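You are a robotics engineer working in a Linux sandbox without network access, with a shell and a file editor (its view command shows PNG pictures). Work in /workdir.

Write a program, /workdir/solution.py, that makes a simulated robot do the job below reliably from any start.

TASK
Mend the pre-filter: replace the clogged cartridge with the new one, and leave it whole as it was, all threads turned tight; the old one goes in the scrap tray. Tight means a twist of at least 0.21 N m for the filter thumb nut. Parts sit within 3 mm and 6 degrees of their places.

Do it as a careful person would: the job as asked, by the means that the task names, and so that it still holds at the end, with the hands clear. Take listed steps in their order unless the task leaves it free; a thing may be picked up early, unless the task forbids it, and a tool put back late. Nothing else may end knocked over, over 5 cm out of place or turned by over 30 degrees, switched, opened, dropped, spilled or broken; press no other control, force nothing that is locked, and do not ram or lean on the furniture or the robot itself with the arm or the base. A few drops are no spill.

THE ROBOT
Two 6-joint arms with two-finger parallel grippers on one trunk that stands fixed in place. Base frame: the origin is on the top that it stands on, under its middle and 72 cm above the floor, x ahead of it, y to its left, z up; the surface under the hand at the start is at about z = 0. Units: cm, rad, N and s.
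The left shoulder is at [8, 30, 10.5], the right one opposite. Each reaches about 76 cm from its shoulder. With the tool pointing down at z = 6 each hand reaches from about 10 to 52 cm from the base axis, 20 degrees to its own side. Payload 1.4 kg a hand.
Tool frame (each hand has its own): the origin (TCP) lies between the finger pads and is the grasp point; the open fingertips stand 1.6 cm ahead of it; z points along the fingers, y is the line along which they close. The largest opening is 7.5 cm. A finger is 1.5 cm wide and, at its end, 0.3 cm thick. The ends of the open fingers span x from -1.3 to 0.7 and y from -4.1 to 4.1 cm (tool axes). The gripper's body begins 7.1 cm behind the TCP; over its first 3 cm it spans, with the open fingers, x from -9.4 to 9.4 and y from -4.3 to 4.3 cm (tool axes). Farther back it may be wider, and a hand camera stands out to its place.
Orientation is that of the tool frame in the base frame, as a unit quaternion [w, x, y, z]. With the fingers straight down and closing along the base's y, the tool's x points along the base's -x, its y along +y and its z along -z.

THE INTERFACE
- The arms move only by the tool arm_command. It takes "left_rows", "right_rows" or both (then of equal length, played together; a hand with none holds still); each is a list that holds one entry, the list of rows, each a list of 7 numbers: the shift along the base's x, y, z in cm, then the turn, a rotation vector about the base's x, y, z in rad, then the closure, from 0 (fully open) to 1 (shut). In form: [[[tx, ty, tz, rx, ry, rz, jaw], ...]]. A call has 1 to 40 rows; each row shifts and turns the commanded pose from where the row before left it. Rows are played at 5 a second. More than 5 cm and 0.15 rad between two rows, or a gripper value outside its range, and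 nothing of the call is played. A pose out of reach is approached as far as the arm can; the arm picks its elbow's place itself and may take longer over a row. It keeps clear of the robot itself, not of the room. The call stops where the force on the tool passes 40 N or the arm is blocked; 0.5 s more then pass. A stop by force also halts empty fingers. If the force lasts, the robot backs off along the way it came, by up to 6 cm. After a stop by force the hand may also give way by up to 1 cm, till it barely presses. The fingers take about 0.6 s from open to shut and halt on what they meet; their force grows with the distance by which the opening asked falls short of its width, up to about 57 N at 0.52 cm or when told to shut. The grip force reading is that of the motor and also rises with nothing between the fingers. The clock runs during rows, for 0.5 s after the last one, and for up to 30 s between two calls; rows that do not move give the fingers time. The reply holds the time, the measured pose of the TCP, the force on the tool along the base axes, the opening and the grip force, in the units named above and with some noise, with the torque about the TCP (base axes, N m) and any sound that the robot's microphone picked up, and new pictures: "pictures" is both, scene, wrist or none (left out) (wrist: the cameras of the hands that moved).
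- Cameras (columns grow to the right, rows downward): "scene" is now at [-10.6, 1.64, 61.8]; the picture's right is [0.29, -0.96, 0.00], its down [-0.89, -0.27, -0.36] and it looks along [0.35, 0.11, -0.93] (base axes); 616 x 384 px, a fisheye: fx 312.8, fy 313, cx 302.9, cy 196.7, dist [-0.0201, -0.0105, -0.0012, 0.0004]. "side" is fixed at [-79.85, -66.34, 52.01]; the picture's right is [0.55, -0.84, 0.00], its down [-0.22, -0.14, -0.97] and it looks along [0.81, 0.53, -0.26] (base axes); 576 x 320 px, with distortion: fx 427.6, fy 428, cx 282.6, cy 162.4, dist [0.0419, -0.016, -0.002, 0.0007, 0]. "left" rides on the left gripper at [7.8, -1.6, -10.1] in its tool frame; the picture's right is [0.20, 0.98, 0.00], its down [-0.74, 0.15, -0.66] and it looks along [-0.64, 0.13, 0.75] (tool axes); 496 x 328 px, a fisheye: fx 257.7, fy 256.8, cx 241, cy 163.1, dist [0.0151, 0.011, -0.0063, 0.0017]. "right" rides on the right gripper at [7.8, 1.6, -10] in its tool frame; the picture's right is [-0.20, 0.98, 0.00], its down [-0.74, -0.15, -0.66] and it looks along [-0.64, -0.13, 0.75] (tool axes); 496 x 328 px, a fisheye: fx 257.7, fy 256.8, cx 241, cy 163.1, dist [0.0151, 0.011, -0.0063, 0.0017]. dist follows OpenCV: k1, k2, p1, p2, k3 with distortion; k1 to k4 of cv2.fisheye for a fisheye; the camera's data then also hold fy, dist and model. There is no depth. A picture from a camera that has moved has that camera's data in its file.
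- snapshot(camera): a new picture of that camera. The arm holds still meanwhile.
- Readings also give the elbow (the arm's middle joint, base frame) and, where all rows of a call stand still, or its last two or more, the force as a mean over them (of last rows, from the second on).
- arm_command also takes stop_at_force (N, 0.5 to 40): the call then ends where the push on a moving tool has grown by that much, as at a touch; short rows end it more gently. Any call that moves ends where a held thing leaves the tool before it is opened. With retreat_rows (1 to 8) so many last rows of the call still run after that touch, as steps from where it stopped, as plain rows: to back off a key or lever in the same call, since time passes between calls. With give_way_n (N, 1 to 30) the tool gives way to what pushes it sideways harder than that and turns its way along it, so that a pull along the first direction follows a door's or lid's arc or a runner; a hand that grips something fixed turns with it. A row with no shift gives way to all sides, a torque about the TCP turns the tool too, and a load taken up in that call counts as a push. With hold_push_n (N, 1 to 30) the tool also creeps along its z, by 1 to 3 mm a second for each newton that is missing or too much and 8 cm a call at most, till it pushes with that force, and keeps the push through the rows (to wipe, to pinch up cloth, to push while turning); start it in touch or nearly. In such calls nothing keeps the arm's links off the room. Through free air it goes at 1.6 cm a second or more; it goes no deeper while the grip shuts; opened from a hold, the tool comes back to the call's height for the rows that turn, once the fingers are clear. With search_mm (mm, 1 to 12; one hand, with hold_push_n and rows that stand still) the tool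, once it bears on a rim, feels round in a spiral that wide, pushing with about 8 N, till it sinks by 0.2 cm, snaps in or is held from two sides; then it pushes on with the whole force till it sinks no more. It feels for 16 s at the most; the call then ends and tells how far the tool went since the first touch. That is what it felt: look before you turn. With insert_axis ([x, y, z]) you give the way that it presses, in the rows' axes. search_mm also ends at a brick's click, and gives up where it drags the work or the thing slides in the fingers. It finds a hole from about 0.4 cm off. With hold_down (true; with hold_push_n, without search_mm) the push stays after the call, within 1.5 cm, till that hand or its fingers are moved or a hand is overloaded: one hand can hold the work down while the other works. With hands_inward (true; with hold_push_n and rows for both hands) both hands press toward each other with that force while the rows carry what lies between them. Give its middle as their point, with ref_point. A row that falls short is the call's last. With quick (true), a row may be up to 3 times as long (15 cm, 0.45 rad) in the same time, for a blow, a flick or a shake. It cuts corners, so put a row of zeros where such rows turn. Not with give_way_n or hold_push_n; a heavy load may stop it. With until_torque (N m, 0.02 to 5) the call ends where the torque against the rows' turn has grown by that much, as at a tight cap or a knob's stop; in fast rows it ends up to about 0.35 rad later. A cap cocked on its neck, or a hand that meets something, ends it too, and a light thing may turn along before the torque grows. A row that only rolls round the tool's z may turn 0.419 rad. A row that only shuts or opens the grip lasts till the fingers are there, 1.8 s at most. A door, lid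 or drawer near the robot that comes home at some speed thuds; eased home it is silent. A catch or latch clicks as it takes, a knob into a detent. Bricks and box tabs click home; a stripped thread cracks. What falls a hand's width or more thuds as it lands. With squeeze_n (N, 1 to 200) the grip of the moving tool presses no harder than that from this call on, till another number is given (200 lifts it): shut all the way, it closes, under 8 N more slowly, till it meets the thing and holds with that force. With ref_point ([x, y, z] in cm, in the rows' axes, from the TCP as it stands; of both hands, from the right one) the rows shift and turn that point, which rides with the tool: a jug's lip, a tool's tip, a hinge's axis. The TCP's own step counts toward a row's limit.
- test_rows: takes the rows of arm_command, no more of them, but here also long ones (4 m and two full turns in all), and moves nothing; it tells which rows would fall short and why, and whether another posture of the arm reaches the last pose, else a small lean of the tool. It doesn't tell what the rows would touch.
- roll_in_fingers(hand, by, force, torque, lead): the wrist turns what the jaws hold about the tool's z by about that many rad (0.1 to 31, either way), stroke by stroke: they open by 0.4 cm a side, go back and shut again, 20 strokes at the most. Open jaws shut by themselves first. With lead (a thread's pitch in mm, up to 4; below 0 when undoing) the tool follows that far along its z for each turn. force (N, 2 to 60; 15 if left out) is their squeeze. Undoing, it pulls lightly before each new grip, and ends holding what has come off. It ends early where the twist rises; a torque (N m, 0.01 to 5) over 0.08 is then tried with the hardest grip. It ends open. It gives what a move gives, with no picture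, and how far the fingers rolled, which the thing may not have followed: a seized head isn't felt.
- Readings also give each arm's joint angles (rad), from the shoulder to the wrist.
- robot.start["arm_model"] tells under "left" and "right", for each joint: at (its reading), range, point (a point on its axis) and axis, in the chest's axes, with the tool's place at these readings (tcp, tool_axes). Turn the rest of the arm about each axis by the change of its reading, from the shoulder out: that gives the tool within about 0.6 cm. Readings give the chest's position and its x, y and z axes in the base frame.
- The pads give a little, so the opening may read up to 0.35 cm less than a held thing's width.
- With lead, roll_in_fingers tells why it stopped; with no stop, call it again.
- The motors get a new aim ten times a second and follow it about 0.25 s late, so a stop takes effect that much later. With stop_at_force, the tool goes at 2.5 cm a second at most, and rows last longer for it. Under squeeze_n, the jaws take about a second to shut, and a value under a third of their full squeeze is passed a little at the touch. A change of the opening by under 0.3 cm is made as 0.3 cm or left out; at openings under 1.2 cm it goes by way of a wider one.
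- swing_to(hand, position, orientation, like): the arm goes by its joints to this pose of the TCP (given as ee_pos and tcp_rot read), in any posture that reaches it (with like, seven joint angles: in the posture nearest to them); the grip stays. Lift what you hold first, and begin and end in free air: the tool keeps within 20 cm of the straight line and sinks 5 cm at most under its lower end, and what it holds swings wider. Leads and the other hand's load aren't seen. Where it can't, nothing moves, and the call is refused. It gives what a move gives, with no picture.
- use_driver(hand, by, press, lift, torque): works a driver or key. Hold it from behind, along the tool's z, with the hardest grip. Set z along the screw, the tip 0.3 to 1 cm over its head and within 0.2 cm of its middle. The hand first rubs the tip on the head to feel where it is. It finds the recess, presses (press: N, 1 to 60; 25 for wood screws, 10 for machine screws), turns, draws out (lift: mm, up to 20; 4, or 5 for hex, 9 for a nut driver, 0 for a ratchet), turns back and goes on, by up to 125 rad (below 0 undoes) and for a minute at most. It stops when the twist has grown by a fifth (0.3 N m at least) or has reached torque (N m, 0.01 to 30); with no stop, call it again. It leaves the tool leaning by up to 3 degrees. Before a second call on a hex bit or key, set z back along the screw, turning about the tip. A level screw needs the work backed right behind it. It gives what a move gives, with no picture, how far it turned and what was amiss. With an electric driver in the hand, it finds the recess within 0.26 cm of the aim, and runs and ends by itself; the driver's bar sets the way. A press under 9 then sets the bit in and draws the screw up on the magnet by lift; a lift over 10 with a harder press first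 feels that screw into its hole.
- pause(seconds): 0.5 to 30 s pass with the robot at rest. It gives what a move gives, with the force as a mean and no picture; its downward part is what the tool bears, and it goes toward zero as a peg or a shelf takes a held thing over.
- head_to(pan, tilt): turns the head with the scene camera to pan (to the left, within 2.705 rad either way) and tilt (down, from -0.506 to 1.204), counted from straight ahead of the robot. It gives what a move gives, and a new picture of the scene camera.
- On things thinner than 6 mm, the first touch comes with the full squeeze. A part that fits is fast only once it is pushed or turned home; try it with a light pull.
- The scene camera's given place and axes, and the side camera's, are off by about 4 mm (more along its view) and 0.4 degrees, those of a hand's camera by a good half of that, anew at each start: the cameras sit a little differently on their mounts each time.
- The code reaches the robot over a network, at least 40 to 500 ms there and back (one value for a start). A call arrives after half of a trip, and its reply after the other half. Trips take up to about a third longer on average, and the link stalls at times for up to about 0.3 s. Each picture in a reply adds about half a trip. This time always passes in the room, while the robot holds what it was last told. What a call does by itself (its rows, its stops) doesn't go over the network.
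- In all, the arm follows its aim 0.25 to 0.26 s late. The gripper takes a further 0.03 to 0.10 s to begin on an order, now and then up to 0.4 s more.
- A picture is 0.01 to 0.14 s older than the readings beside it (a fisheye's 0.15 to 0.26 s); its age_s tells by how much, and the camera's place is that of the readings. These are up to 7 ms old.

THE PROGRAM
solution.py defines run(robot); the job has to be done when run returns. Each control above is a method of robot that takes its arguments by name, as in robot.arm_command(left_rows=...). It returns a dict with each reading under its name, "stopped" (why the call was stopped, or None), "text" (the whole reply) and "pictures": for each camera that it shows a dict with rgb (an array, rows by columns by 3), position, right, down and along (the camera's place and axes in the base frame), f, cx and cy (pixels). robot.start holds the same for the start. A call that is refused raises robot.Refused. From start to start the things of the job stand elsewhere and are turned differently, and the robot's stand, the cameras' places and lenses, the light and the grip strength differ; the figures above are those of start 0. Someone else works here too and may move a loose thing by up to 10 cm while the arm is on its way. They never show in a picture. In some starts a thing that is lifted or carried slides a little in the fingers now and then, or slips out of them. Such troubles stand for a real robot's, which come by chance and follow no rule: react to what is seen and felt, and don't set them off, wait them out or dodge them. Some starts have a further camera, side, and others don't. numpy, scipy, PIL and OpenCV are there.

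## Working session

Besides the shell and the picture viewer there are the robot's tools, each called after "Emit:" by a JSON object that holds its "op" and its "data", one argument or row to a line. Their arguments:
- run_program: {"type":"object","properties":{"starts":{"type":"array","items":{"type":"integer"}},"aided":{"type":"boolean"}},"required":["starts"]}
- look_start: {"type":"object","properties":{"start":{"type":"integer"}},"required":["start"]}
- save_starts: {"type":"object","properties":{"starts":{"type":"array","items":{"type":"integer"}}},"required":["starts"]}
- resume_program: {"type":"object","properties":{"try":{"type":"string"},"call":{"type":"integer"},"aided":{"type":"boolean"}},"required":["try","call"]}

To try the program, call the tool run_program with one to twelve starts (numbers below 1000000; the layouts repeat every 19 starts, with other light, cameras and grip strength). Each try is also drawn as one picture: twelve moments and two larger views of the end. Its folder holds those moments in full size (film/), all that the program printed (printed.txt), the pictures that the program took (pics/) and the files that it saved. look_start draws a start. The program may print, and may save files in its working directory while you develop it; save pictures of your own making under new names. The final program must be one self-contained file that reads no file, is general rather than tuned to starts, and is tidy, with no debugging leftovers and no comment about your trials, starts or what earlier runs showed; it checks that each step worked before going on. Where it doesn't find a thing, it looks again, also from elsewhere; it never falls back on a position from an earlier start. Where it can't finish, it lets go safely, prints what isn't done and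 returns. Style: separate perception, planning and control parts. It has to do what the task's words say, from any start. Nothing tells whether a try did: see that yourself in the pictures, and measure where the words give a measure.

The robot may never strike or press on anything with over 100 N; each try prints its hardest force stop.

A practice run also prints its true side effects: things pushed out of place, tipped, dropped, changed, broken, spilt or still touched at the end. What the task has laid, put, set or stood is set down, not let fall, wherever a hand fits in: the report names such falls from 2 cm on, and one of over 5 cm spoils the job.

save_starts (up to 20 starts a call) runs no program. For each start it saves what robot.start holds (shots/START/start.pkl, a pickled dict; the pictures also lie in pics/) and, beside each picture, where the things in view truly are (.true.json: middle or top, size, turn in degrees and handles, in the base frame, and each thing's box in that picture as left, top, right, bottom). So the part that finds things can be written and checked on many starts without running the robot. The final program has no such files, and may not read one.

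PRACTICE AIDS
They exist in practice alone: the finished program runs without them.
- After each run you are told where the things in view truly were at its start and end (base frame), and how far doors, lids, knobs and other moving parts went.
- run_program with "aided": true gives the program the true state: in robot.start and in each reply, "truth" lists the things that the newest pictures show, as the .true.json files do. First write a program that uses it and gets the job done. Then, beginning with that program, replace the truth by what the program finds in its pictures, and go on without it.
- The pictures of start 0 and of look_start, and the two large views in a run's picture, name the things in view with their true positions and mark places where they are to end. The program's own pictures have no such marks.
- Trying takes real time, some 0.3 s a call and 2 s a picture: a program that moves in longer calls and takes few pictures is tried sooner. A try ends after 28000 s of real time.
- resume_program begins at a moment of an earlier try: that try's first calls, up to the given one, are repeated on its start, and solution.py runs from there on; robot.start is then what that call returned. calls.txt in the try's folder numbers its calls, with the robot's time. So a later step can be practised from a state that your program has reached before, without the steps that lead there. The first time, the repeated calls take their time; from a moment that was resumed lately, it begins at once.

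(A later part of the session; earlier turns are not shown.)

```bash
cd /workdir; cat src/25_parts.py src/30_map.py src/40_model.py
```

```text
# =============================================================================
# The things of the job
# =============================================================================

ROD_TOP = 13.1
FINGER_REACH = 1.6             # the fingertips stand this far beyond the TCP


@dataclass(frozen=True)
class Part:
    """A part of the stack; its frame stands in the middle of its underside."""
    name: str
    drum: Drum
    height: float
    seat: float                # height of its underside in the whole filter
    gate: float                # height at which it can catch on the way down
    grip: float                # height of the TCP above its underside
    width: float               # as the fingers read it
    opening: float
    pitch: float               # least lean of the tool that holds it
    tint: tuple                # range of blue over red on its top

    @property
    def shape(self):
        return (self.drum,)


CARTRIDGE = Drum(1.79, 0.0, 6.0, ANY, lid=True)
CAP = Part("cap", Drum(0.865, 0.0, 1.34, BLUE), 1.7, 12.4, ROD_TOP,
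           2.05, 1.7, 4.0, 0.0, (2.5, 99))
NUT = Part("thumb nut", Drum(1.42, 0.1, 1.0, BRASS), 1.2, 11.1, ROD_TOP,
           2.0, 2.85, 4.6, 0.0, (0, 0.9))
COVER = Part("cover", Drum(2.85, 0.62, 1.51, BLUE), 1.5, 9.6, 12.46,
             2.25, 5.5, 7.5, 0.0, (2.5, 99))
BARREL = Part("barrel", Drum(2.8, 0.0, 7.2, GREY, solid=False), 7.2, 3.0, 3.5,
              6.2, 5.4, 7.5, 0.25, (0, 99))
SEAL = Part("seal", Drum(1.9, 0.0, 1.05, DARK), 1.1, 9.0, ROD_TOP,
            1.85, 3.55, 6.0, 0.0, (1.1, 3.2))
OLD = Part("clogged cartridge", CARTRIDGE, 6.0, 3.0, ROD_TOP,
           5.2, 3.35, 6.0, 0.25, (0, 1.25))
NEW = Part("new cartridge", CARTRIDGE, 6.0, 3.0, ROD_TOP,
           4.8, 3.35, 6.0, 0.2, (1.25, 3.2))

NUT_FREE = 11.7                # the nut's underside where its thread begins
THREAD_PITCH = 0.1
BLOCK = Plate(9.63, 7.3, 2.87, GREY)
SCRAP_TRAY = Plate(11.8, 11.8, 2.4, GREY)
SCRAP_FLOOR = 0.4
BLUE_TRAY = Plate(10.0, 10.0, 0.9, BLUE)
BLUE_FLOOR = 0.5


def filter_shape(stack):
    """The filter's base with these parts on its rod."""
    pieces = [BLOCK]
    for part in stack:
        drum = part.drum.raised(part.seat)
        if part is BARREL:
            pieces.append(replace(drum, cue=None, solid=COVER in stack))
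        elif COVER not in stack or part.seat >= COVER.seat:
            pieces.append(drum)
    return tuple(pieces)


# =============================================================================
# Perception: the table, from the head camera
# =============================================================================

def tint(rgb):
    return rgb[..., 2] / (rgb[..., 0] + 1e-3)


def is_wood(rgb):
    logs = np.log(np.maximum(rgb, 1e-3))
    return ((np.abs(logs[..., 2] - logs[..., 0]) < 0.27)
            & (np.abs(logs[..., 1] - logs[..., 0]) < 0.13) & (rgb[..., 0] > 0.4))


def best_fit(picture, shape, guess, radius, spread, blockers=(), turns=(0.0,), accept=None):
    """The best match of a standing shape within `radius` of a guess."""
    step = spacing(picture.pose.at - guess.outer(max(piece.top for piece in shape) * UP))
    shifts, starts = grid(radius, 0.8 * step), []
    for turn in turns:
        pose = guess.nudged(np.r_[np.zeros(5), turn])
        merit = picture.scan(shape, pose, shifts, blockers)
        for _ in range(3):
            best = merit.argmax()
            starts.append((merit[best], pose.moved(shifts[best])))
            merit[norm(shifts - shifts[best], axis=1) < 4 * step] = 0
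    starts.sort(key=lambda start: -start[0])
    fits = [picture.fit(shape, pose, spread, blockers, reach=4) for _, pose in starts[:4]]
    fits = [fit for fit in fits if accept is None or accept(fit.pose)]
    return max(fits, key=lambda fit: fit.support * min(1, fit.count / 40),
               default=Fit(guess, np.zeros((6, 6)), 0.0, 0))


class TableMap:
    """Which cells of the table are bare wood, and what stands on the others."""

    CELL = 0.5
    CORNER = np.array([-15.0, -70.0, 0.0])
    SPREAD = np.array([0.5, 0.5, 0.2, 0.004, 0.004, 0.15])

    def __init__(self):
        index = np.stack(np.meshgrid(np.arange(140), np.arange(280), [0], indexing="ij"), -1)
        self.cells = self.CORNER + self.CELL * index[:, :, 0]
        self.wood = np.zeros(self.cells.shape[:2], bool)
        self.tone = None
        self.picture = None

    def add(self, data, limbs):
        """Take in a picture; limbs are (point, radius) balls that hide the table."""
        if self.tone is None:
            front = grid(14, 1) * (1, 2.5, 1) + (17, 0, 0)
            self.tone = Picture(data, camera_reading(data)).colour(front)
        picture = Picture(data, camera_reading(data), self.tone)
        for point, radius in limbs:
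            size = picture.focal[0] * radius / norm(point - picture.pose.at)
            cv2.circle(picture.clear, picture.project(point).astype(int), int(size), 0, -1)
        pixels = picture.project(self.cells)
        shown = picture.shows(pixels)
        wood = is_wood(picture.read(cv2.GaussianBlur(picture.rgb, (0, 0), 1.0), pixels))
        self.wood = np.where(shown, wood, self.wood | wood)
        self.picture = picture

    def read(self, layer, points):
        index = np.round((points - self.CORNER) / self.CELL).astype(int)[..., :2]
        index = np.clip(index, 0, np.array(layer.shape) - 1)
        return layer[index[..., 0], index[..., 1]]

    def clearance(self, points):
        """Distance to the nearest cell that is not bare wood."""
        taken = ndimage.binary_opening(~self.wood, np.ones((2, 2)))
        return self.read(ndimage.distance_transform_edt(~taken) * self.CELL, points)

    def wood_near(self, point, radius):
        return self.cells[self.wood & (norm((self.cells - point) * FLAT, axis=-1) < radius)]

    def _islands(self):
        """Middles of the things that have mostly wood around them."""
        taken = ndimage.gaussian_filter((~self.wood).astype(float), 3 / self.CELL)
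        peaks = (taken == ndimage.maximum_filter(taken, 9)) & (taken > 0.4)
        return [point for point in self.cells[peaks] if self._stands_free(point)]

    def _stands_free(self, point):
        ring = point + 10 * heading(np.arange(24) * np.pi / 12)
        return self.read(self.wood, ring).mean() > 0.35

    def _find(self, shape, radius, turns, probe, tints):
        def accept(pose):
            colour = self.picture.colour(pose.outer(probe))
            return (colour is not None and tints[0] < tint(colour) < tints[1]
                    and self._stands_free(pose.at))

        fits = [best_fit(self.picture, shape, Pose(point), radius, self.SPREAD,
                         turns=turns, accept=accept) for point in self._islands()]
        fits = [fit for fit in fits if fit.support > 0.45 and fit.count > 20]
        return max(fits, key=lambda fit: fit.support * fit.count, default=None)

    def find_filter(self, stack):
        probe = 2.3 * heading(np.arange(16) * np.pi / 8) + NUT.seat * UP
        return self._find(filter_shape(stack), 7, np.arange(12) * np.pi / 12, probe,
                          COVER.tint if COVER in stack else (0, 99))

    def find_scrap_tray(self):
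        return self._find((SCRAP_TRAY,), 4, np.arange(8) * np.pi / 16, grid(4, 1), (0.9, 2.4))

    def find_blue_tray(self):
        return self._find((BLUE_TRAY,), 4, np.arange(8) * np.pi / 16, grid(4.5, 1), (2.4, 99))


# =============================================================================
# Perception: where the arm truly is
# =============================================================================

JOINTS = [0, 1, 3, 4, 5, 6]    # the third of the seven readings is no joint
BACKLASH = np.array([2.8, 0.6, 0.6, 1.7, 2.0, 3.5]) * 1e-3


class Sighting(NamedTuple):
    """An upright landmark as the hand camera saw it."""
    angles: np.ndarray
    pose: Pose                 # in the camera's frame
    weight: np.ndarray         # of its place and its lean
    height: float              # its true height


class ArmModel:
    """Kinematics as read, and as corrected by the hand camera.

    The corrections are a shift and a turn of the arm's foot, an offset for each
    later joint, and the camera's place on the hand.
    """

    SPREAD = np.array([1.0] * 3 + [0.025] * 3 + [0.04] * 5)
    MOUNT_SPREAD = np.array([0.25] * 3 + [0.004] * 3)
    VIEW_NOISE = np.array([0.04] * 3 + [0.002] * 2)

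    def __init__(self, start, side):
        model, chest = start["arm_model"][side], np.array(start["chest position"])
        self.side = side
        self.rest = np.array(model["at"])[JOINTS]
        self.limits = np.array(model["range"])[JOINTS]
        self.pivots = np.array(model["point"])[JOINTS] + chest
        self.hinges = unit(np.array(model["axis"])[JOINTS])
        self.tool = Pose(np.array(model["tcp"]) + chest,
                         Rotation.from_matrix(np.array(model["tool_axes"]).T).as_matrix())
        self.foot = self.pivots[0] * FLAT
        self.drawn_mount = tool_reading(start, side).inverse().then(
            camera_reading(start["pictures"][side]))
        self.mount, self.mount_support = self.drawn_mount, 0.0
        self.errors = np.zeros(11)

    def chain(self, angles):
        """The tool's pose, and each joint's place and axis, as they read."""
        link, places, axes = Pose(np.zeros(3)), [], []
        for pivot, hinge, angle in zip(self.pivots, self.hinges, angles - self.rest):
            places.append(link.outer(pivot))
            axes.append(link.axes @ hinge)
            turn = rot(hinge * angle)
            link = link.then(Pose(pivot - turn @ pivot, turn))
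        return link.then(self.tool), np.array(places), np.array(axes)

    def as_read(self, angles):
        return self.chain(angles)[0]

    def _corrections(self):
        turn = rot(self.errors[3:6])
        return (Pose(self.foot - turn @ self.foot + self.errors[:3], turn),
                np.r_[0, self.errors[6:]])

    def pose(self, angles):
        """The tool's true pose."""
        footing, offsets = self._corrections()
        return footing.then(self.as_read(angles + offsets))

    def solve(self, pose, near):
        """Joint angles for a true pose, and their margin to the joints' stops."""
        footing, offsets = self._corrections()
        goal, angles = footing.inverse().then(pose), near + offsets
        for _ in range(60):
            tool, places, axes = self.chain(angles)
            miss = np.r_[goal.at - tool.at, 20 * rotvec(goal.axes @ tool.axes.T)]
            if norm(miss) < 1e-3:
                break
            slope = np.vstack([np.cross(axes, tool.at - places).T, 20 * axes.T])
            step = np.linalg.solve(slope.T @ slope + 0.5 * np.eye(6), slope.T @ miss)
            angles = angles + step * min(1, 0.4 / np.abs(step).max())
        angles = angles - offsets
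        margin = np.minimum(angles - self.limits[:, 0], self.limits[:, 1] - angles).min()
        return angles, min(margin, 1 - 20 * norm(miss))

    def angles_of(self, reply):
        """Joint readings, refined by the finer reading of the tool's pose."""
        angles = np.array(reply[self.side + "_joint angles"])[JOINTS]
        tool, places, axes = self.chain(angles)
        read = tool_reading(reply, self.side)
        slope = np.vstack([np.cross(axes, tool.at - places).T / 0.006,
                           axes.T / 0.0009, np.eye(6) / 0.0006])
        miss = np.r_[(read.at - tool.at) / 0.006,
                     rotvec(read.axes @ tool.axes.T) / 0.0009, np.zeros(6)]
        return angles + np.linalg.lstsq(slope, miss, rcond=None)[0]

    def limbs(self, angles):
        """Balls, as (point, radius), that cover the arm and its hand."""
        tool, places, _ = self.chain(angles)
        balls = [(a + share * (b - a), 5.0) for a, b in zip(places, places[1:])
                 for share in np.linspace(0, 1, 2 + int(norm(b - a) / 3))]
        hand = [((5, 0, -10), 7.0), ((-4, 0, -9), 7.5), ((0, 0, -3), 6.5)]
        return balls + [(tool.outer(point), radius) for point, radius in hand]

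    def bearing(self, point):
        return np.arctan2(*(point - self.foot)[1::-1])

    def range(self, point):
        return norm((point - self.foot)[..., :2], axis=-1)

    def fit_mount(self, data, opening, wood):
        """Take the camera's place on the hand from the fingertips in its picture."""
        drawn = self.drawn_mount
        picture = Picture(data, Pose(np.zeros(3), drawn.axes), wood)
        fit = picture.fit((Fingers(opening, drawn.at),), Pose(np.zeros(3)),
                          self.MOUNT_SPREAD, reach=12)
        if fit.support > self.mount_support:
            self.mount = Pose(drawn.at).then(fit.pose.inverse()).then(picture.pose)
            self.mount_support = fit.support

    def sighting(self, angles, picture, fit, height):
        turn = np.kron(np.eye(2), fit.pose.axes)[:5, :5]
        scatter = np.linalg.inv(fit.information + 1e-2 * np.eye(6))[:5, :5]
        scatter = turn @ scatter @ turn.T + np.diag(self.VIEW_NOISE ** 2)
        return Sighting(angles, picture.pose.inverse().then(fit.pose),
                        np.linalg.inv(scatter), height)

    def calibrate(self, sightings, landmark, spread):
        """Fit the corrections to sightings of one landmark; returns its place."""
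        prior = np.diag(1 / np.r_[self.SPREAD, spread, spread] ** 2)
        shift = np.zeros(2)
        for _ in range(6):
            footing, offsets = self._corrections()
            normal, pull = prior.copy(), -prior @ np.r_[self.errors, shift]
            for seen in sightings:
                tool, places, axes = self.chain(seen.angles + offsets)
                pose = footing.then(tool).then(self.mount).then(seen.pose)
                miss = np.r_[np.r_[landmark[:2] + shift, seen.height] - pose.at,
                             np.cross(pose.axes[:, 2], UP)[:2]]
                axes = np.vstack([np.eye(3), axes[1:] @ footing.axes.T])
                places = footing.outer(np.vstack([[self.foot] * 3, places[1:]]))
                slope = np.zeros((5, 13))
                slope[:3, :3] = np.eye(3)
                slope[:3, 3:11] = np.cross(axes, pose.at - places).T
                slope[3:, 3:11] = axes.T[:2]
                slope[:2, 11:] = -np.eye(2)
                weight = seen.weight / np.sqrt(1 + miss @ seen.weight @ miss / 25)
                normal += slope.T @ weight @ slope
                pull += slope.T @ weight @ miss
            step = np.linalg.solve(normal, pull)
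            self.errors, shift = self.errors + step[:11], shift + step[11:]
        return landmark + np.r_[shift, 0]
```

```bash
cd /workdir; cat src/50_plan.py src/60_arm.py; cat dev/build.py dev/viz.py dev/lm.py
```

```text
# =============================================================================
# Planning
# =============================================================================

SAFE_HEIGHT = 15.0             # nothing that the arm passes over is taller
JOINT_MARGIN = 0.05
TURNS = (0.0, 0.45, -0.45, 0.8, -0.8, 1.2, -1.2, 1.6, -1.6)
PITCHES = (0.0, 0.1, 0.2, 0.25, 0.35, 0.45, 0.55, 0.65, 0.75)


def choose_arm(arms, base, trays):
    """The arm that has the filter nearest, if the trays are within its reach."""
    def cost(arm):
        farthest = max(arm.model.range(tray) for tray in trays)
        return arm.model.range(base) + 2 * max(0.0, farthest - 62)
    return min(arms, key=cost)


def eased(count):
    """Shares of a way, one for each row, that end gently."""
    return np.r_[np.arange(1, count), count - 0.35, count - 0.1, count] / count


def straight(start, goal, step=2.5, turn=0.12):
    length = norm(goal.at - start.at)
    count = int(max(1, np.ceil(length / step),
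                    np.ceil(norm(rotvec(goal.axes @ start.axes.T)) / turn)))
    shares = eased(count) if length / count > 0.6 else np.arange(1, count + 1) / count
    return [start.toward(goal, share) for share in shares]


def arc(model, start, goal):
    """A way round the arm's foot, along which the hand keeps facing outward."""
    def polar(pose):
        bearing, yaw = model.bearing(pose.at), tool_yaw(pose.axes)
        place = np.array([bearing, model.range(pose.at), pose.at[2], wrap(yaw - bearing)])
        return place, Pose(np.zeros(3), rot(-yaw * UP) @ pose.axes)

    (first, first_lean), (last, last_lean) = polar(start), polar(goal)
    swing, stretch, rise, roll = np.abs(last - first)
    length = np.hypot(swing * max(first[1], last[1]), np.hypot(stretch, rise))
    angle = max(swing, roll, abs(last[0] + last[3] - first[0] - first[3]))
    angle += norm(rotvec(last_lean.axes @ first_lean.axes.T))
    way = []
    for share in eased(int(max(1, np.ceil(length / 3.2), np.ceil(angle / 0.12)))):
        bearing, reach, height, turn = first + share * (last - first)
        way.append(Pose(model.foot + reach * heading(bearing) + height * UP,
                        rot((bearing + turn) * UP) @ first_lean.toward(last_lean, share).axes))
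    return way


def within_reach(model, pose, near, most=0.6):
    """The pose, leaning outward as far as the joints need; and its angles."""
    hinge = np.cross(heading(model.bearing(pose.at)), UP)
    for lean in np.arange(0, most + 0.01, 0.04):
        leaning = Pose(pose.at, rot(lean * hinge) @ pose.axes)
        angles, margin = model.solve(leaning, near)
        if margin > JOINT_MARGIN:
            break
    return leaning, angles


def seed_angles(model, point):
    """Joint angles from which the inverse kinematics finds the usual posture."""
    return np.r_[model.rest[0] - model.bearing(point), model.rest[1:]]


def route(model, start, goal, hang):
    """Up, round at a safe height, and down; the load hangs that far below the TCP."""
    def aloft(pose):
        raised = pose.moved(max(0.0, SAFE_HEIGHT + hang - pose.at[2]) * UP)
        return within_reach(model, raised, seed_angles(model, pose.at))[0]

    first, last = aloft(start), aloft(goal)
    way = straight(start, first) if first.at[2] > start.at[2] + 0.2 else []
    near = seed_angles(model, start.at)
    for pose in arc(model, way[-1] if way else start, last):
        pose, near = within_reach(model, pose, near)
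        way.append(pose)
    return way + straight(last, goal)


def vantage(model, point, yaw, pitch, distance=5.5):
    """A tool pose from which the hand camera sees a point clear of the fingers."""
    axes = tool_axes(yaw, pitch)
    pose = Pose(point - axes @ (1.0, 0.0, distance), axes)
    return within_reach(model, pose, seed_angles(model, point))[0]


def reachable(model, poses):
    return all(model.solve(pose, seed_angles(model, pose.at))[1] > JOINT_MARGIN
               for pose in poses)


def choose_spot(model, table, part, base, taken):
    """Bare table for a part, handy for the arm and clear of the other things."""
    bearings, reaches = np.meshgrid(np.arange(-2.0, 2.0, 0.04), np.arange(19.0, 38.0))
    bearings, reaches = bearings.ravel(), reaches.ravel()
    spots = model.foot + reaches[:, None] * heading(bearings)
    room = table.clearance(spots) - part.opening / 2 - 1.5
    room = np.minimum(room, norm((spots - base) * FLAT, axis=1) - 14.5)
    for other, pose in taken.items():
        gap = 10.0 if max(part.height, other.height) > 3 else 8.0
        room = np.minimum(room, norm((spots - pose.at) * FLAT, axis=1) - gap)
    beyond = table.clearance(spots + 7 * heading(bearings))
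    cost = (np.abs(bearings - model.bearing(base)) + 0.12 * np.abs(reaches - 25)
            + 0.25 * np.maximum(2 - room, 0) + 10 * np.maximum(-room, 0)
            + 0.3 * np.maximum(4 - beyond, 0))
    if room[cost.argmin()] < -1.5:
        raise Trouble(f"there is no room on the table for the {part.name}")
    return spots[cost.argmin()]


def next_probe(misses, yaw):
    """Where a hole most likely is, off the aim, after it was missed at these offsets."""
    if not misses:
        return np.zeros(3)
    places = grid(0.6, 0.03)
    local = places @ rot(yaw * UP) / (0.17, 0.11, 1)
    odds = np.exp(-0.5 * (local ** 2).sum(1))
    for miss in misses:
        odds *= 1 - 0.95 * np.exp(-(norm(places - miss * FLAT, axis=1) / 0.13) ** 4)
    caught = norm(places[:, None] - places, axis=-1) < 0.13
    return places[(caught @ odds).argmax()]


# =============================================================================
# Control: one arm
# =============================================================================

class Slipped(Trouble):
    """The held part has left the fingers."""


class Arm:
    """Moves a soft arm to true poses, leading each joint by its friction."""

    FRICTION = np.array([6, 10, 16, 11, 8, 7]) * 1e-3
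    WRIST_LAG = np.array([0, 0, 0, 0.09, 0.09, 0.09])
    ROW_TIME = 0.2

    def __init__(self, robot, side):
        self.robot, self.side = robot, side
        self.model = ArmModel(robot.start, side)
        self.reply = robot.start
        self.read = self.model.angles_of(robot.start)
        self.command = self.model.as_read(self.read)
        self.friction = self.FRICTION.copy()
        self.play, self.lead, self.bias = np.zeros((3, 6))
        self.jaw = 0.0
        self.wood = None
        self.stopped = None
        self.heard = ""

    @property
    def angles(self):
        return self.read - self.play

    @property
    def pose(self):
        return self.model.pose(self.angles)

    @property
    def width(self):
        return self.reply[self.side + "_grip_width"]

    @property
    def twist(self):
        return self.reply[self.side + "_ft_torque"][2]

    @property
    def push(self):
        return self.reply[self.side + "_contact_force"][2]

    def _take(self, reply, way=()):
        """Keep the readings, and track where each joint lies in its backlash."""
        read = self.model.angles_of(reply)
        play = np.clip(self.play + read - self.read, -BACKLASH, BACKLASH)
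        if len(way) > 2:
            planned = self.play
            for step in np.diff(way, axis=0):
                planned = np.clip(planned + step, -BACKLASH, BACKLASH)
            play = np.where(np.ptp(way, axis=0) > 0.03, planned, play)
        self.reply, self.read, self.play = reply, read, play
        self.heard += "".join(line for line in reply["text"].splitlines()
                              if line.startswith("heard"))

    def _rows(self, aims, longest=(4.8, 0.145)):
        """Rows that lead from the last command through (pose as read, jaw) aims."""
        rows, last = [], self.command
        for pose, jaw in aims:
            shift, turn = pose.at - last.at, rotvec(pose.axes @ last.axes.T)
            count = int(max(1, np.ceil(norm(shift) / longest[0]),
                            np.ceil(norm(turn) / longest[1])))
            rows += [np.r_[shift / count, turn / count, jaw].tolist()] * count
            last = pose
        return rows

    def _send(self, aims, way=(), **options):
        rows = self._rows(aims, (14, 0.44)) if options.get("quick") else self._rows(aims)
        for first in range(0, len(rows), 40):
            reply = self.robot.arm_command(
                **{self.side + "_rows": [rows[first:first + 40]]}, **options)
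            short = "as far as the arm can" in reply["text"]
            if reply["stopped"] or short:
                break
        self.command, self.jaw = aims[-1]
        self.stopped = reply["stopped"]
        self._take(reply, () if self.stopped or short else way)
        if self.stopped or short:
            self.resync()
        if short:
            raise Trouble("the arm cannot get there")
        if self.stopped and "until_torque" not in options:
            raise Trouble(f"the arm was stopped: {self.stopped}")

    def resync(self):
        """Make the command what the arm reads, so that it is known again."""
        self.command, self.lead = self.model.as_read(self.read), np.zeros(6)
        x, y, z, w = Rotation.from_matrix(self.command.axes).as_quat().tolist()
        try:
            self._take(self.robot.swing_to(hand=self.side, position=self.command.at.tolist(),
                                           orientation=[w, x, y, z]))
        except self.robot.Refused:
            pass

    def _joint_way(self, poses, start):
        way = [start]
        for pose in poses:
            way.append(self.model.solve(pose, way[-1])[0])
        return np.array(way)

    def _aims(self, way, jaw):
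        """Aims that make the joints follow a way, ahead by friction and lag."""
        aims = []
        speeds = np.vstack([way[2:] - way[:-2], np.zeros(6)]) / (2 * self.ROW_TIME)
        for step, angles, speed in zip(np.diff(way, axis=0), way[1:], speeds):
            self.lead = np.clip(self.lead + step / 0.0015, -1, 1)
            ahead = self.bias + self.lead * (self.friction + BACKLASH) + speed * self.WRIST_LAG
            aims.append((self.model.as_read(angles + ahead), jaw))
        return aims

    def follow(self, poses, opening=None, free=True):
        """Go through true poses, one a row; in free air the joints' errors are learnt."""
        way = self._joint_way(poses, self.angles)
        self._send(self._aims(way, self.jaw if opening is None else self._jaw(opening)), way)
        if free:
            error = (np.abs(way[-1] - way[0]) > 0.01) * np.clip(way[-1] - self.angles, -0.01, 0.01)
            self.bias = self.bias + 0.25 * error
            self.friction = np.clip(self.friction + 0.1 * error * self.lead,
                                    0.3 * self.FRICTION, 2.5 * self.FRICTION)

    def move(self, goal, step=2.5, **options):
        self.follow(straight(self.pose, goal, step), **options)

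    def travel(self, goal, hang=FINGER_REACH, **options):
        self.follow(route(self.model, self.pose, goal, hang), **options)

    def allows(self, poses):
        """Whether the arm can follow these poses and keep clear of the robot."""
        way = self._joint_way(poses, self.angles)[1:]
        way = way[np.unique(np.linspace(0, len(way) - 1, 38).round().astype(int))]
        rows = self._rows([(self.model.as_read(angles), 0.0) for angles in way], (99, 9))
        try:
            reply = self.robot.test_rows(**{self.side + "_rows": [rows]})
        except self.robot.Refused:
            return False
        return "would fall short" not in reply["text"]

    def settle(self, goal, tolerance=0.06, tries=5, upright=0.3):
        """Creep up to a nearby pose, joint by joint; height counts by `upright`."""
        share, last = np.full(6, 0.8), np.zeros(6)
        for _ in range(tries):
            if norm((goal.at - self.pose.at) * (1, 1, upright)) < tolerance:
                break
            error = self.model.solve(goal, self.angles)[0] - self.angles
            moving = np.abs(error) > 0.0012
            self.lead = np.sign(error) * moving
            share, last = np.where(moving & (self.lead == last), share + 0.15, 0.8), self.lead
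            ahead = np.where(moving, error + self.lead * (share * self.friction + BACKLASH),
                             self.play)
            self._send([(self.model.as_read(self.angles + self.bias + ahead), self.jaw)])

    def relax(self):
        """Stop pressing on whatever the tool touches."""
        self.lead = np.zeros(6)
        self._send([(self.model.as_read(self.read + self.bias), self.jaw)])

    @staticmethod
    def _jaw(opening):
        return float(np.clip(1 - opening / 7.5, 0, 1))

    def open(self, opening):
        self._send([(self.command, self._jaw(opening))] * 2)

    def shut(self, force):
        self._send([(self.command, 1.0)] * 2, squeeze_n=force)

    def stroke(self, back, forth, opening, force, **options):
        """Open, follow the poses `back`, shut, and follow the poses `forth`."""
        returning = self._joint_way(back, self.angles)
        aims = [(self.command, self._jaw(opening))] + self._aims(returning, self._jaw(opening))
        if options:
            self._send(aims, returning, quick=True)
            self.shut(force)
            aims = [(self.command, 1.0)]
        turning = self._joint_way(forth, returning[-1])
        aims += [(aims[-1][0], 1.0)] + self._aims(turning, 1.0)
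        self._send(aims, turning, quick=True, squeeze_n=force, **options)

    def shoot(self):
        self._send([(self.command, self.jaw)], pictures="wrist")
        return self.reply["pictures"][self.side]

    def picture(self, data, between_fingers=False):
        """A hand picture, less what the fingers hide (of things between them, or beyond)."""
        tool = self.pose
        picture = Picture(data, tool.then(self.model.mount), self.wood)
        fingers = Fingers(self.width, np.zeros(3))
        corners = (FINGER_TIP[2:] + FINGER_ROOT if between_fingers
                   else FINGER_TIP + FINGER_ROOT + FINGER_BACK)
        for side in (-1, 1):
            picture.hide(tool.outer(fingers.corners(corners, side)), 1 if between_fingers else 2)
        picture.hide(tool.outer(HAND_BODY))
        return picture

import glob,sys
s=''.join(open(f).read() for f in sorted(glob.glob('/workdir/src/*.py')))
open('/workdir/dev/sol.py','w').write(s)
if len(sys.argv)>1:
    tail='' if sys.argv[1]=='final' else open(f'/workdir/dev/{sys.argv[1]}.py').read()
    open('/workdir/solution.py','w').write(s+tail)
import numpy as np, cv2
import sol
from lm import sheet
np.set_printoptions(linewidth=220,suppress=True,precision=2)
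def overlay(pic,items,S=2,crop=None,mask=True):
    im=np.clip(pic.rgb*(150,115,70) if pic.rgb.mean()<5 else pic.rgb,0,255).astype(np.uint8)
    im=cv2.resize(im,None,fx=S,fy=S,interpolation=cv2.INTER_CUBIC)
    if mask:
        m=cv2.resize(pic.clear,None,fx=S,fy=S,interpolation=cv2.INTER_NEAREST)==0; im[m]=im[m]*.8+(0,25,0)
    for k,it in enumerate(items):
        shape,pose=it[:2]; rows=sol.outline(shape,pose,pic.pose.at,it[2] if len(it)>2 else ())
        for u in pic.project(pose.outer(rows[:,0])):
            x,y=np.round((u+.5)*S-.5).astype(int)
            if 0<=x<im.shape[1]-1 and 0<=y<im.shape[0]-1: im[y:y+2,x:x+2]=[(255,0,0),(0,255,0),(255,0,255),(0,255,255)][k%4]
    if crop: im=im[int(crop[1]*S):int(crop[3]*S),int(crop[0]*S):int(crop[2]*S)]
    return im
import sys,pickle,numpy as np,cv2
from PIL import Image, ImageDraw
def sheet(ims,labels=None,cols=4,scale=1.,out='/workdir/tmp/m.png'):
    P=[]
    for i,a in enumerate(ims):
        im=Image.fromarray(np.ascontiguousarray(a).astype(np.uint8)).convert('RGB')
        if scale!=1: im=im.resize((int(im.width*scale),int(im.height*scale)),Image.BICUBIC)
        if labels: ImageDraw.Draw(im).text((3,3),str(labels[i]),fill=(255,255,0))
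        P.append(im)
    w=max(i.width for i in P);h=max(i.height for i in P)
    W=Image.new('RGB',(w*min(cols,len(P)),h*((len(P)+cols-1)//cols)))
    for i,im in enumerate(P): W.paste(im,(w*(i%cols),h*(i//cols)))
    W.save(out)
if __name__=='__main__':
    L=pickle.load(open(sys.argv[1],'rb')); idx=[int(x) for x in sys.argv[2].split(',')]
    sheet([list(L[i]['pictures'].values())[0]['rgb'] for i in idx],[f"{i} {L[i].get('what')}" for i in idx],int(sys.argv[3]) if len(sys.argv)>3 else 4,float(sys.argv[4]) if len(sys.argv)>4 else 1,sys.argv[5] if len(sys.argv)>5 else '/workdir/tmp/m.png')
```

```bash
cd /workdir; cat solution.py | tail -150; cat dev/t7.py; cat dev/t3.py; cat dev/t6.py
```

```text
import sys; sys.path.insert(0,'/workdir/dev')
from exp import *
def run(robot):
    x=X(robot,f'/workdir/runs/011_start0/log.pkl'); A=x.A
    try:
        o=x.o; az=A.az(o); h=1.7; z=13.45; y=az
        A.grip(4.4)
        for i in range(16):
            x.base()
            A.roll(o+z*Z,y,az+h,4.4,n=9,pre=0); A.grip(0,1,squeeze_n=12)
            r=A.roll(o+(z-.1)*Z,az+h,az-h,0,dz=-.055,n=12,pre=0,until_torque=.2); brief(r,NUT,BASE,COVER); y=az-h; z=max(z-.055,12.95)
            if r['stopped']:
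                A.sync(); R=A.pose()[1]; y=az+(np.arctan2(-R[1,0],-R[0,0])-az+np.pi)%(2*np.pi)-np.pi
                if T(r)[NUT]['centre'][2]<11.8: break
            A.grip(4.4)
        A.grip(4.4); A.roll(o+z*Z,y,az+.3,4.4,n=8,pre=0); A.settle(o+z*Z,tool(az+.3),.07,wz=1); A.snap('tight?')
        A.grip(0,1,squeeze_n=40); p,R=A.cmd
        for k in range(1,14):
            y=az+.3-.02*k
            steps,q=A.plan([(o+z*Z,tool(y))],1.,q=None if k==1 else q); r=A.send(steps*3,what='twist'); A.show((o+z*Z,tool(y))); brief(r,NUT,BASE,COVER)
            if abs(r['left_ft_torque'][2])>.6: break
        A.grip(4.4); A.go(o+16*Z,tool(az)); A.snap('tightened'); brief(A.r,NUT,BASE,COVER)
        c=x.where(CAP); z=x.pick(CAP,c,1.95,tool(A.az(c)),4,30,15.7)
        x.base(); R=tool(az); A.travel(o+15.7*Z,R); A.go(o+(13.1+z+.2)*Z,R); A.settle(o+(13.1+z+.2)*Z,R); A.snap('before cap'); brief(A.r,CAP,BASE)
        p=o+(13.1+z+.2)*Z; q=None
        for k in range(1,12):
            steps,q=A.plan([(p-(.3*k-.15)*Z,R),(p-.3*k*Z,R)],1.,q=q); r=A.send(steps,what='press'); A.show((p-.3*k*Z,R)); brief(r,CAP,BASE)
            if r['left_contact_force'][2]>24 or r['stopped']: break
        A.snap('cap on'); A.go(A.pose()[0],R); A.grip(4); A.go(o+16.4*Z,R); A.snap('end'); brief(A.r,CAP,NUT,BASE)
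    finally: x.save()
# measure every picture of the recorded chain, and compare with the truth
from t3 import *
import t3
M,wood,lm,yaw,V,pics=calib('003_start0',sel=[0,1,2,3,4,7,9,12,13,14,16],block=BLOCK)
L=pickle.load(open('../runs/012_start0/log.pkl','rb'))
N={CAP:'rod cap',NUT:'filter thumb nut',COVER:'filter cover',BARREL:'filter barrel',SEAL:'cartridge seal',OLD:'clogged cartridge',NEW:'new cartridge'} if 0 else None
import sol
P=dict(cap=sol.CAP,nut=sol.NUT,cover=sol.COVER,barrel=sol.BARREL,seal=sol.SEAL,old=sol.OLD,new=sol.NEW)
TN=dict(cap='rod cap',nut='filter thumb nut',cover='filter cover',barrel='filter barrel',seal='cartridge seal',old='clogged cartridge',new='new cartridge')
class A: pass
def pic(i,between=False):
    r=L[i]; a=Arm.__new__(Arm); a.model=M; a.side='left'; a.reply=r; a.read=r['q']; a.play=r['b']; a.wood=wood
    return a.picture(r['pictures']['left'],between),a.pose
def truth(i,k):
    for r in L[i::-1]:
        for t in r.get('truth',[]):
            if t['name']==TN[k] and 'centre' in t: return np.array([*t['centre'][:2],t['foot_top_z'][0]])+(lm-[14.1,8.5,0]),t['tilt']
ims=[];lab=[]
print('table')
for i,k in ((19,'cap'),(366,'cap'),(65,'nut'),(267,'nut'),(82,'cover'),(240,'cover'),(100,'barrel'),(217,'barrel'),(122,'seal'),(179,'seal'),(152,'new'),(146,'old')):
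    p,tool=pic(i); c,_=truth(i,k); t=time.time()
    f=best_fit(p,P[k].shape,Pose(c*FLAT+(.5 if k in('new','old') else 0)*UP+[3,-2,0]),11,[.5,.5,.3,.01,.01,0])
    col=p.colour(f.pose.outer(.65*P[k].drum.radius*heading(np.arange(12)*np.pi/6)+P[k].height*UP))
    print(i,k,(f.pose.at-c)*10,round(f.support,2),f.count,col,tint(col).round(2),round(time.time()-t,2),'others',{o:round(best_fit(p,P[o].shape,Pose(c*FLAT),3,[.5,.5,.15,.01,.01,0]).support,2) for o in P if o!=k})
    ims.append(overlay(p,[(P[k].shape,f.pose)],2,(120,0,360,200))); lab.append(i)
print('filter')
S=[P[k] for k in('old','seal','barrel','cover','nut','cap')]; n=[P['new']]
for i,st in ((4,S),(68,S[:4]),(85,S[:3]),(103,S[:2]),(126,S[:1]),(149,[]),(176,n),(237,n+[P['barrel']]),(264,n+S[2:4]),(363,n+S[2:5]),(404,n+S[2:])):
    p,tool=pic(i); sh=filter_shape(st); g=Pose(lm+[.5,.4,0],rot(yaw*UP)); out=[]
    for s in (sh,sh[:1]+tuple(replace(d,cue=None) for d in sh[1:]),sh+(Drum(.3,max([3]+[q.seat+q.height for q in st]),13.,ANY),)):
        f=best_fit(p,s,g,1.5,[.5,.5,.15,.005,.005,.1]); out.append(f'{(f.pose.outer(13.1*UP)-lm-13.1*UP)*10} {f.support:.2f} {f.count}')
    print(i,*out,sep='   '); ims.append(overlay(p,[(s,f.pose)],2,(120,0,360,200))); lab.append(i)
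sheet(ims,lab,4,out='../tmp/m1.png'); ims=[];lab=[]
print('held')
for k,I in (('cap',(9,12,15,376,379,388)),('nut',(56,58,61,273,276,285)),('cover',(72,75,78,245,248,257)),('barrel',(90,93,96,224,227,230)),('seal',(112,115,118,186,189,198)),('old',(136,139,142)),('new',(158,161,169))):
    for i in I:
        p,tool=pic(i,k!='barrel'); c,tl=truth(i,k); ax=rot(tool_yaw(tool.axes)*UP)
        g=Pose(tool.at*FLAT+c[2]*UP,ax)
        f=p.fit(P[k].shape,g,[.3,.08,.3,.01,.04,0]); f2=p.fit(P[k].shape,g,[.3,.08,.05,.01,.02,0])
        print(i,k,'true',(c-g.at)@ax*10,tl,'fit',g.inner(f.pose.at)*10,np.degrees(rotvec(ax.T@f.pose.axes))[:2],f'{f.support:.2f}',f.count,'tight',g.inner(f2.pose.at)*10,f'{f2.support:.2f}')
        ims.append(overlay(p,[(P[k].shape,f.pose)],2,(160,30,320,200))); lab.append(i)
sheet(ims,lab,6,out='../tmp/m2.png')
import pickle,time,sys
from sol import *; from viz import *
COV=Drum(2.85,10.22,11.11,BLUE); NUT=Drum(1.42,11.2,12.1,BRASS); CAP=Drum(.865,12.4,13.74,BLUE); BAR=Drum(2.8,3,10.2)
def mk(M,r,q,wood,side='left'):
    tool=M.pose(q); p=Picture(r['pictures'][side],tool.then(M.mount),wood); F=Fingers(r[side+'_grip_width'],np.zeros(3))
    for sg in(-1,1): p.hide(tool.outer(F.corners(FINGER_TIP+FINGER_ROOT+FINGER_BACK,sg)))
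    p.hide(tool.outer([(-6,-7,-5),(-6,7,-5),(4,7,-8),(4,-7,-8)]))
    return p
def calib(run,sel=None,block=None,verbose=False):
    log=pickle.load(open(f'../runs/{run}/log.pkl','rb')); T={x['name']:x for x in log[0]['truth'] if 'centre' in x}
    o=np.array([*T['filter cover']['centre'][:2],0]); yaw=np.radians(T['filter cover']['yaw'])
    M=ArmModel(log[0],'left'); V=[]; q=M.angles_of(log[0]); b=np.zeros(6)
    for r in log[1:]:
        if 'left_ee_pos' not in r: continue
        q1=M.angles_of(r); b=np.clip(b+q1-q,-BACKLASH,BACKLASH); q=q1
        if 'left' in (r.get('pictures') or {}): V.append((r,q-b))
    wood=np.median([np.median(r['pictures']['left']['rgb'][:150].reshape(-1,3),0) for r,q in V],0)
    [M.fit_mount(r["pictures"]["left"],r["left_grip_width"],wood) for r,q in V[:5]]
    S=[]; lm=o.copy(); shape=(COV,NUT,CAP,BAR)+((block,) if block else ()); pics=[]
    for i in (sel or range(len(V))):
        r,q=V[i]; p=mk(M,r,q,wood); g=Pose(lm,rot(yaw*UP)); 
        sh=grid(3 if len(S)<3 else 1,.15); sc=p.scan((COV,NUT,CAP),g,sh); g=g.moved(sh[sc.argmax()])
        u=[1,1,1,.04,.04,.04]; piv=Pose(10.5*UP); sh_=tuple(s.raised(-10.5) if isinstance(s,Drum) else replace(s,top=s.top-10.5) for s in shape)
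        f=p.fit(sh_[:4],g.then(piv),u)
        if block: f=p.fit(sh_,f.pose,u)
        if f.support>.6 and f.count>60:
            S.append(M.sighting(q,p,f,10.5)); pics.append((p,f))
            if verbose: print(i,round(sc.max(),2),round(f.support,2),f.count,f.pose.at-lm,np.degrees(f.pose.tilt).round(2),np.sqrt(np.diag(np.linalg.inv(S[-1].weight)))*[10,10,10,57,57])
            lm=M.calibrate(S,o,.5)
    E=[]
    for s in S:
        p=M.pose(s.angles).then(M.mount).then(s.pose); E.append(np.r_[(p.at-lm-10.5*UP)*10,np.degrees(p.axes[:2,2])])
    print(run,len(S),M.errors[:3],np.degrees(M.errors[3:]),lm,'res',np.sqrt((np.array(E)**2).mean(0)))
    return M,wood,lm,yaw,V,pics
if __name__=='__main__':
    for run in('003_start0','003_start2','003_start17'):
        calib(run,verbose=run=='003_start0')
        d=np.array([9.6,7.3,2.87])
        for it in range(4):
            M,wood,lm,yaw,V,pics=calib(run,block=Plate(*d,GREY)); A=[];B=[]
            for p,f in pics:
                pose=f.pose.then(Pose(-10.5*UP)); rows=outline((Plate(*d,GREY),),pose,p.pose.at,[((COV,BAR),pose)]); rows=rows[p.shows(p.project(pose.outer(rows[:,0])))]
                if len(rows)<5: continue
                px,n=p.trace(rows,pose); off,w=p.find_edges(px,n,rows[:,3],3); out=rows[:,2]
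                def sl(v): return ((p.project(pose.outer(rows[:,0]+1e-3*v))-px)*n).sum(1)/1e-3
                A.append(np.c_[sl(out)/2*(abs(out[:,0])>.5),sl(out)/2*(abs(out[:,1])>.5),sl(UP)]); B.append(np.c_[off,w])
            A=np.vstack(A);B=np.vstack(B); w=B[:,1]/(1+B[:,0]**2)**2; d=d+1.5*np.linalg.solve(A.T@(w[:,None]*A),A.T@(w*B[:,0])); print(d,np.median(abs(B[:,0])))
import pickle,json,time
from sol import *; from viz import *
ims=[];lab=[]
for i in range(19):
    s=pickle.load(open(f'../shots/{i}/start.pkl','rb')); d=s['pictures']['scene']
    T={t['name']:np.array(t['centre']) for t in json.load(open(f'../shots/{i}/pics/000_scene.true.json'))['things'] if 'centre' in t}
    limbs=[]
    for side in('left','right'): M=ArmModel(s,side); limbs+=M.limbs(M.angles_of(s))
    m=TableMap(); m.add(d,limbs); t=time.time(); st=[OLD,SEAL,BARREL,COVER,NUT,CAP]
    F=[m.find_filter(st),m.find_scrap_tray(),m.find_blue_tray()]
    print(i,len(m._islands()),round(time.time()-t,1),*[None if f is None else f'{(f.pose.at-T[n])[:2]} {f.support:.2f} {f.count} |' for f,n in zip(F,('water filter base','scrap tray','blue cartridge tray'))])
    m.picture.rgb[...,1]+=.25*is_wood(cv2.GaussianBlur(m.picture.rgb,(0,0),1.))
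    ims.append(overlay(m.picture,[(sh,f.pose) for f,sh in zip(F,(filter_shape(st),(SCRAP_TRAY,),(BLUE_TRAY,))) if f],1,(60,40,560,340))); lab.append(i)
sheet(ims,lab,4)
```

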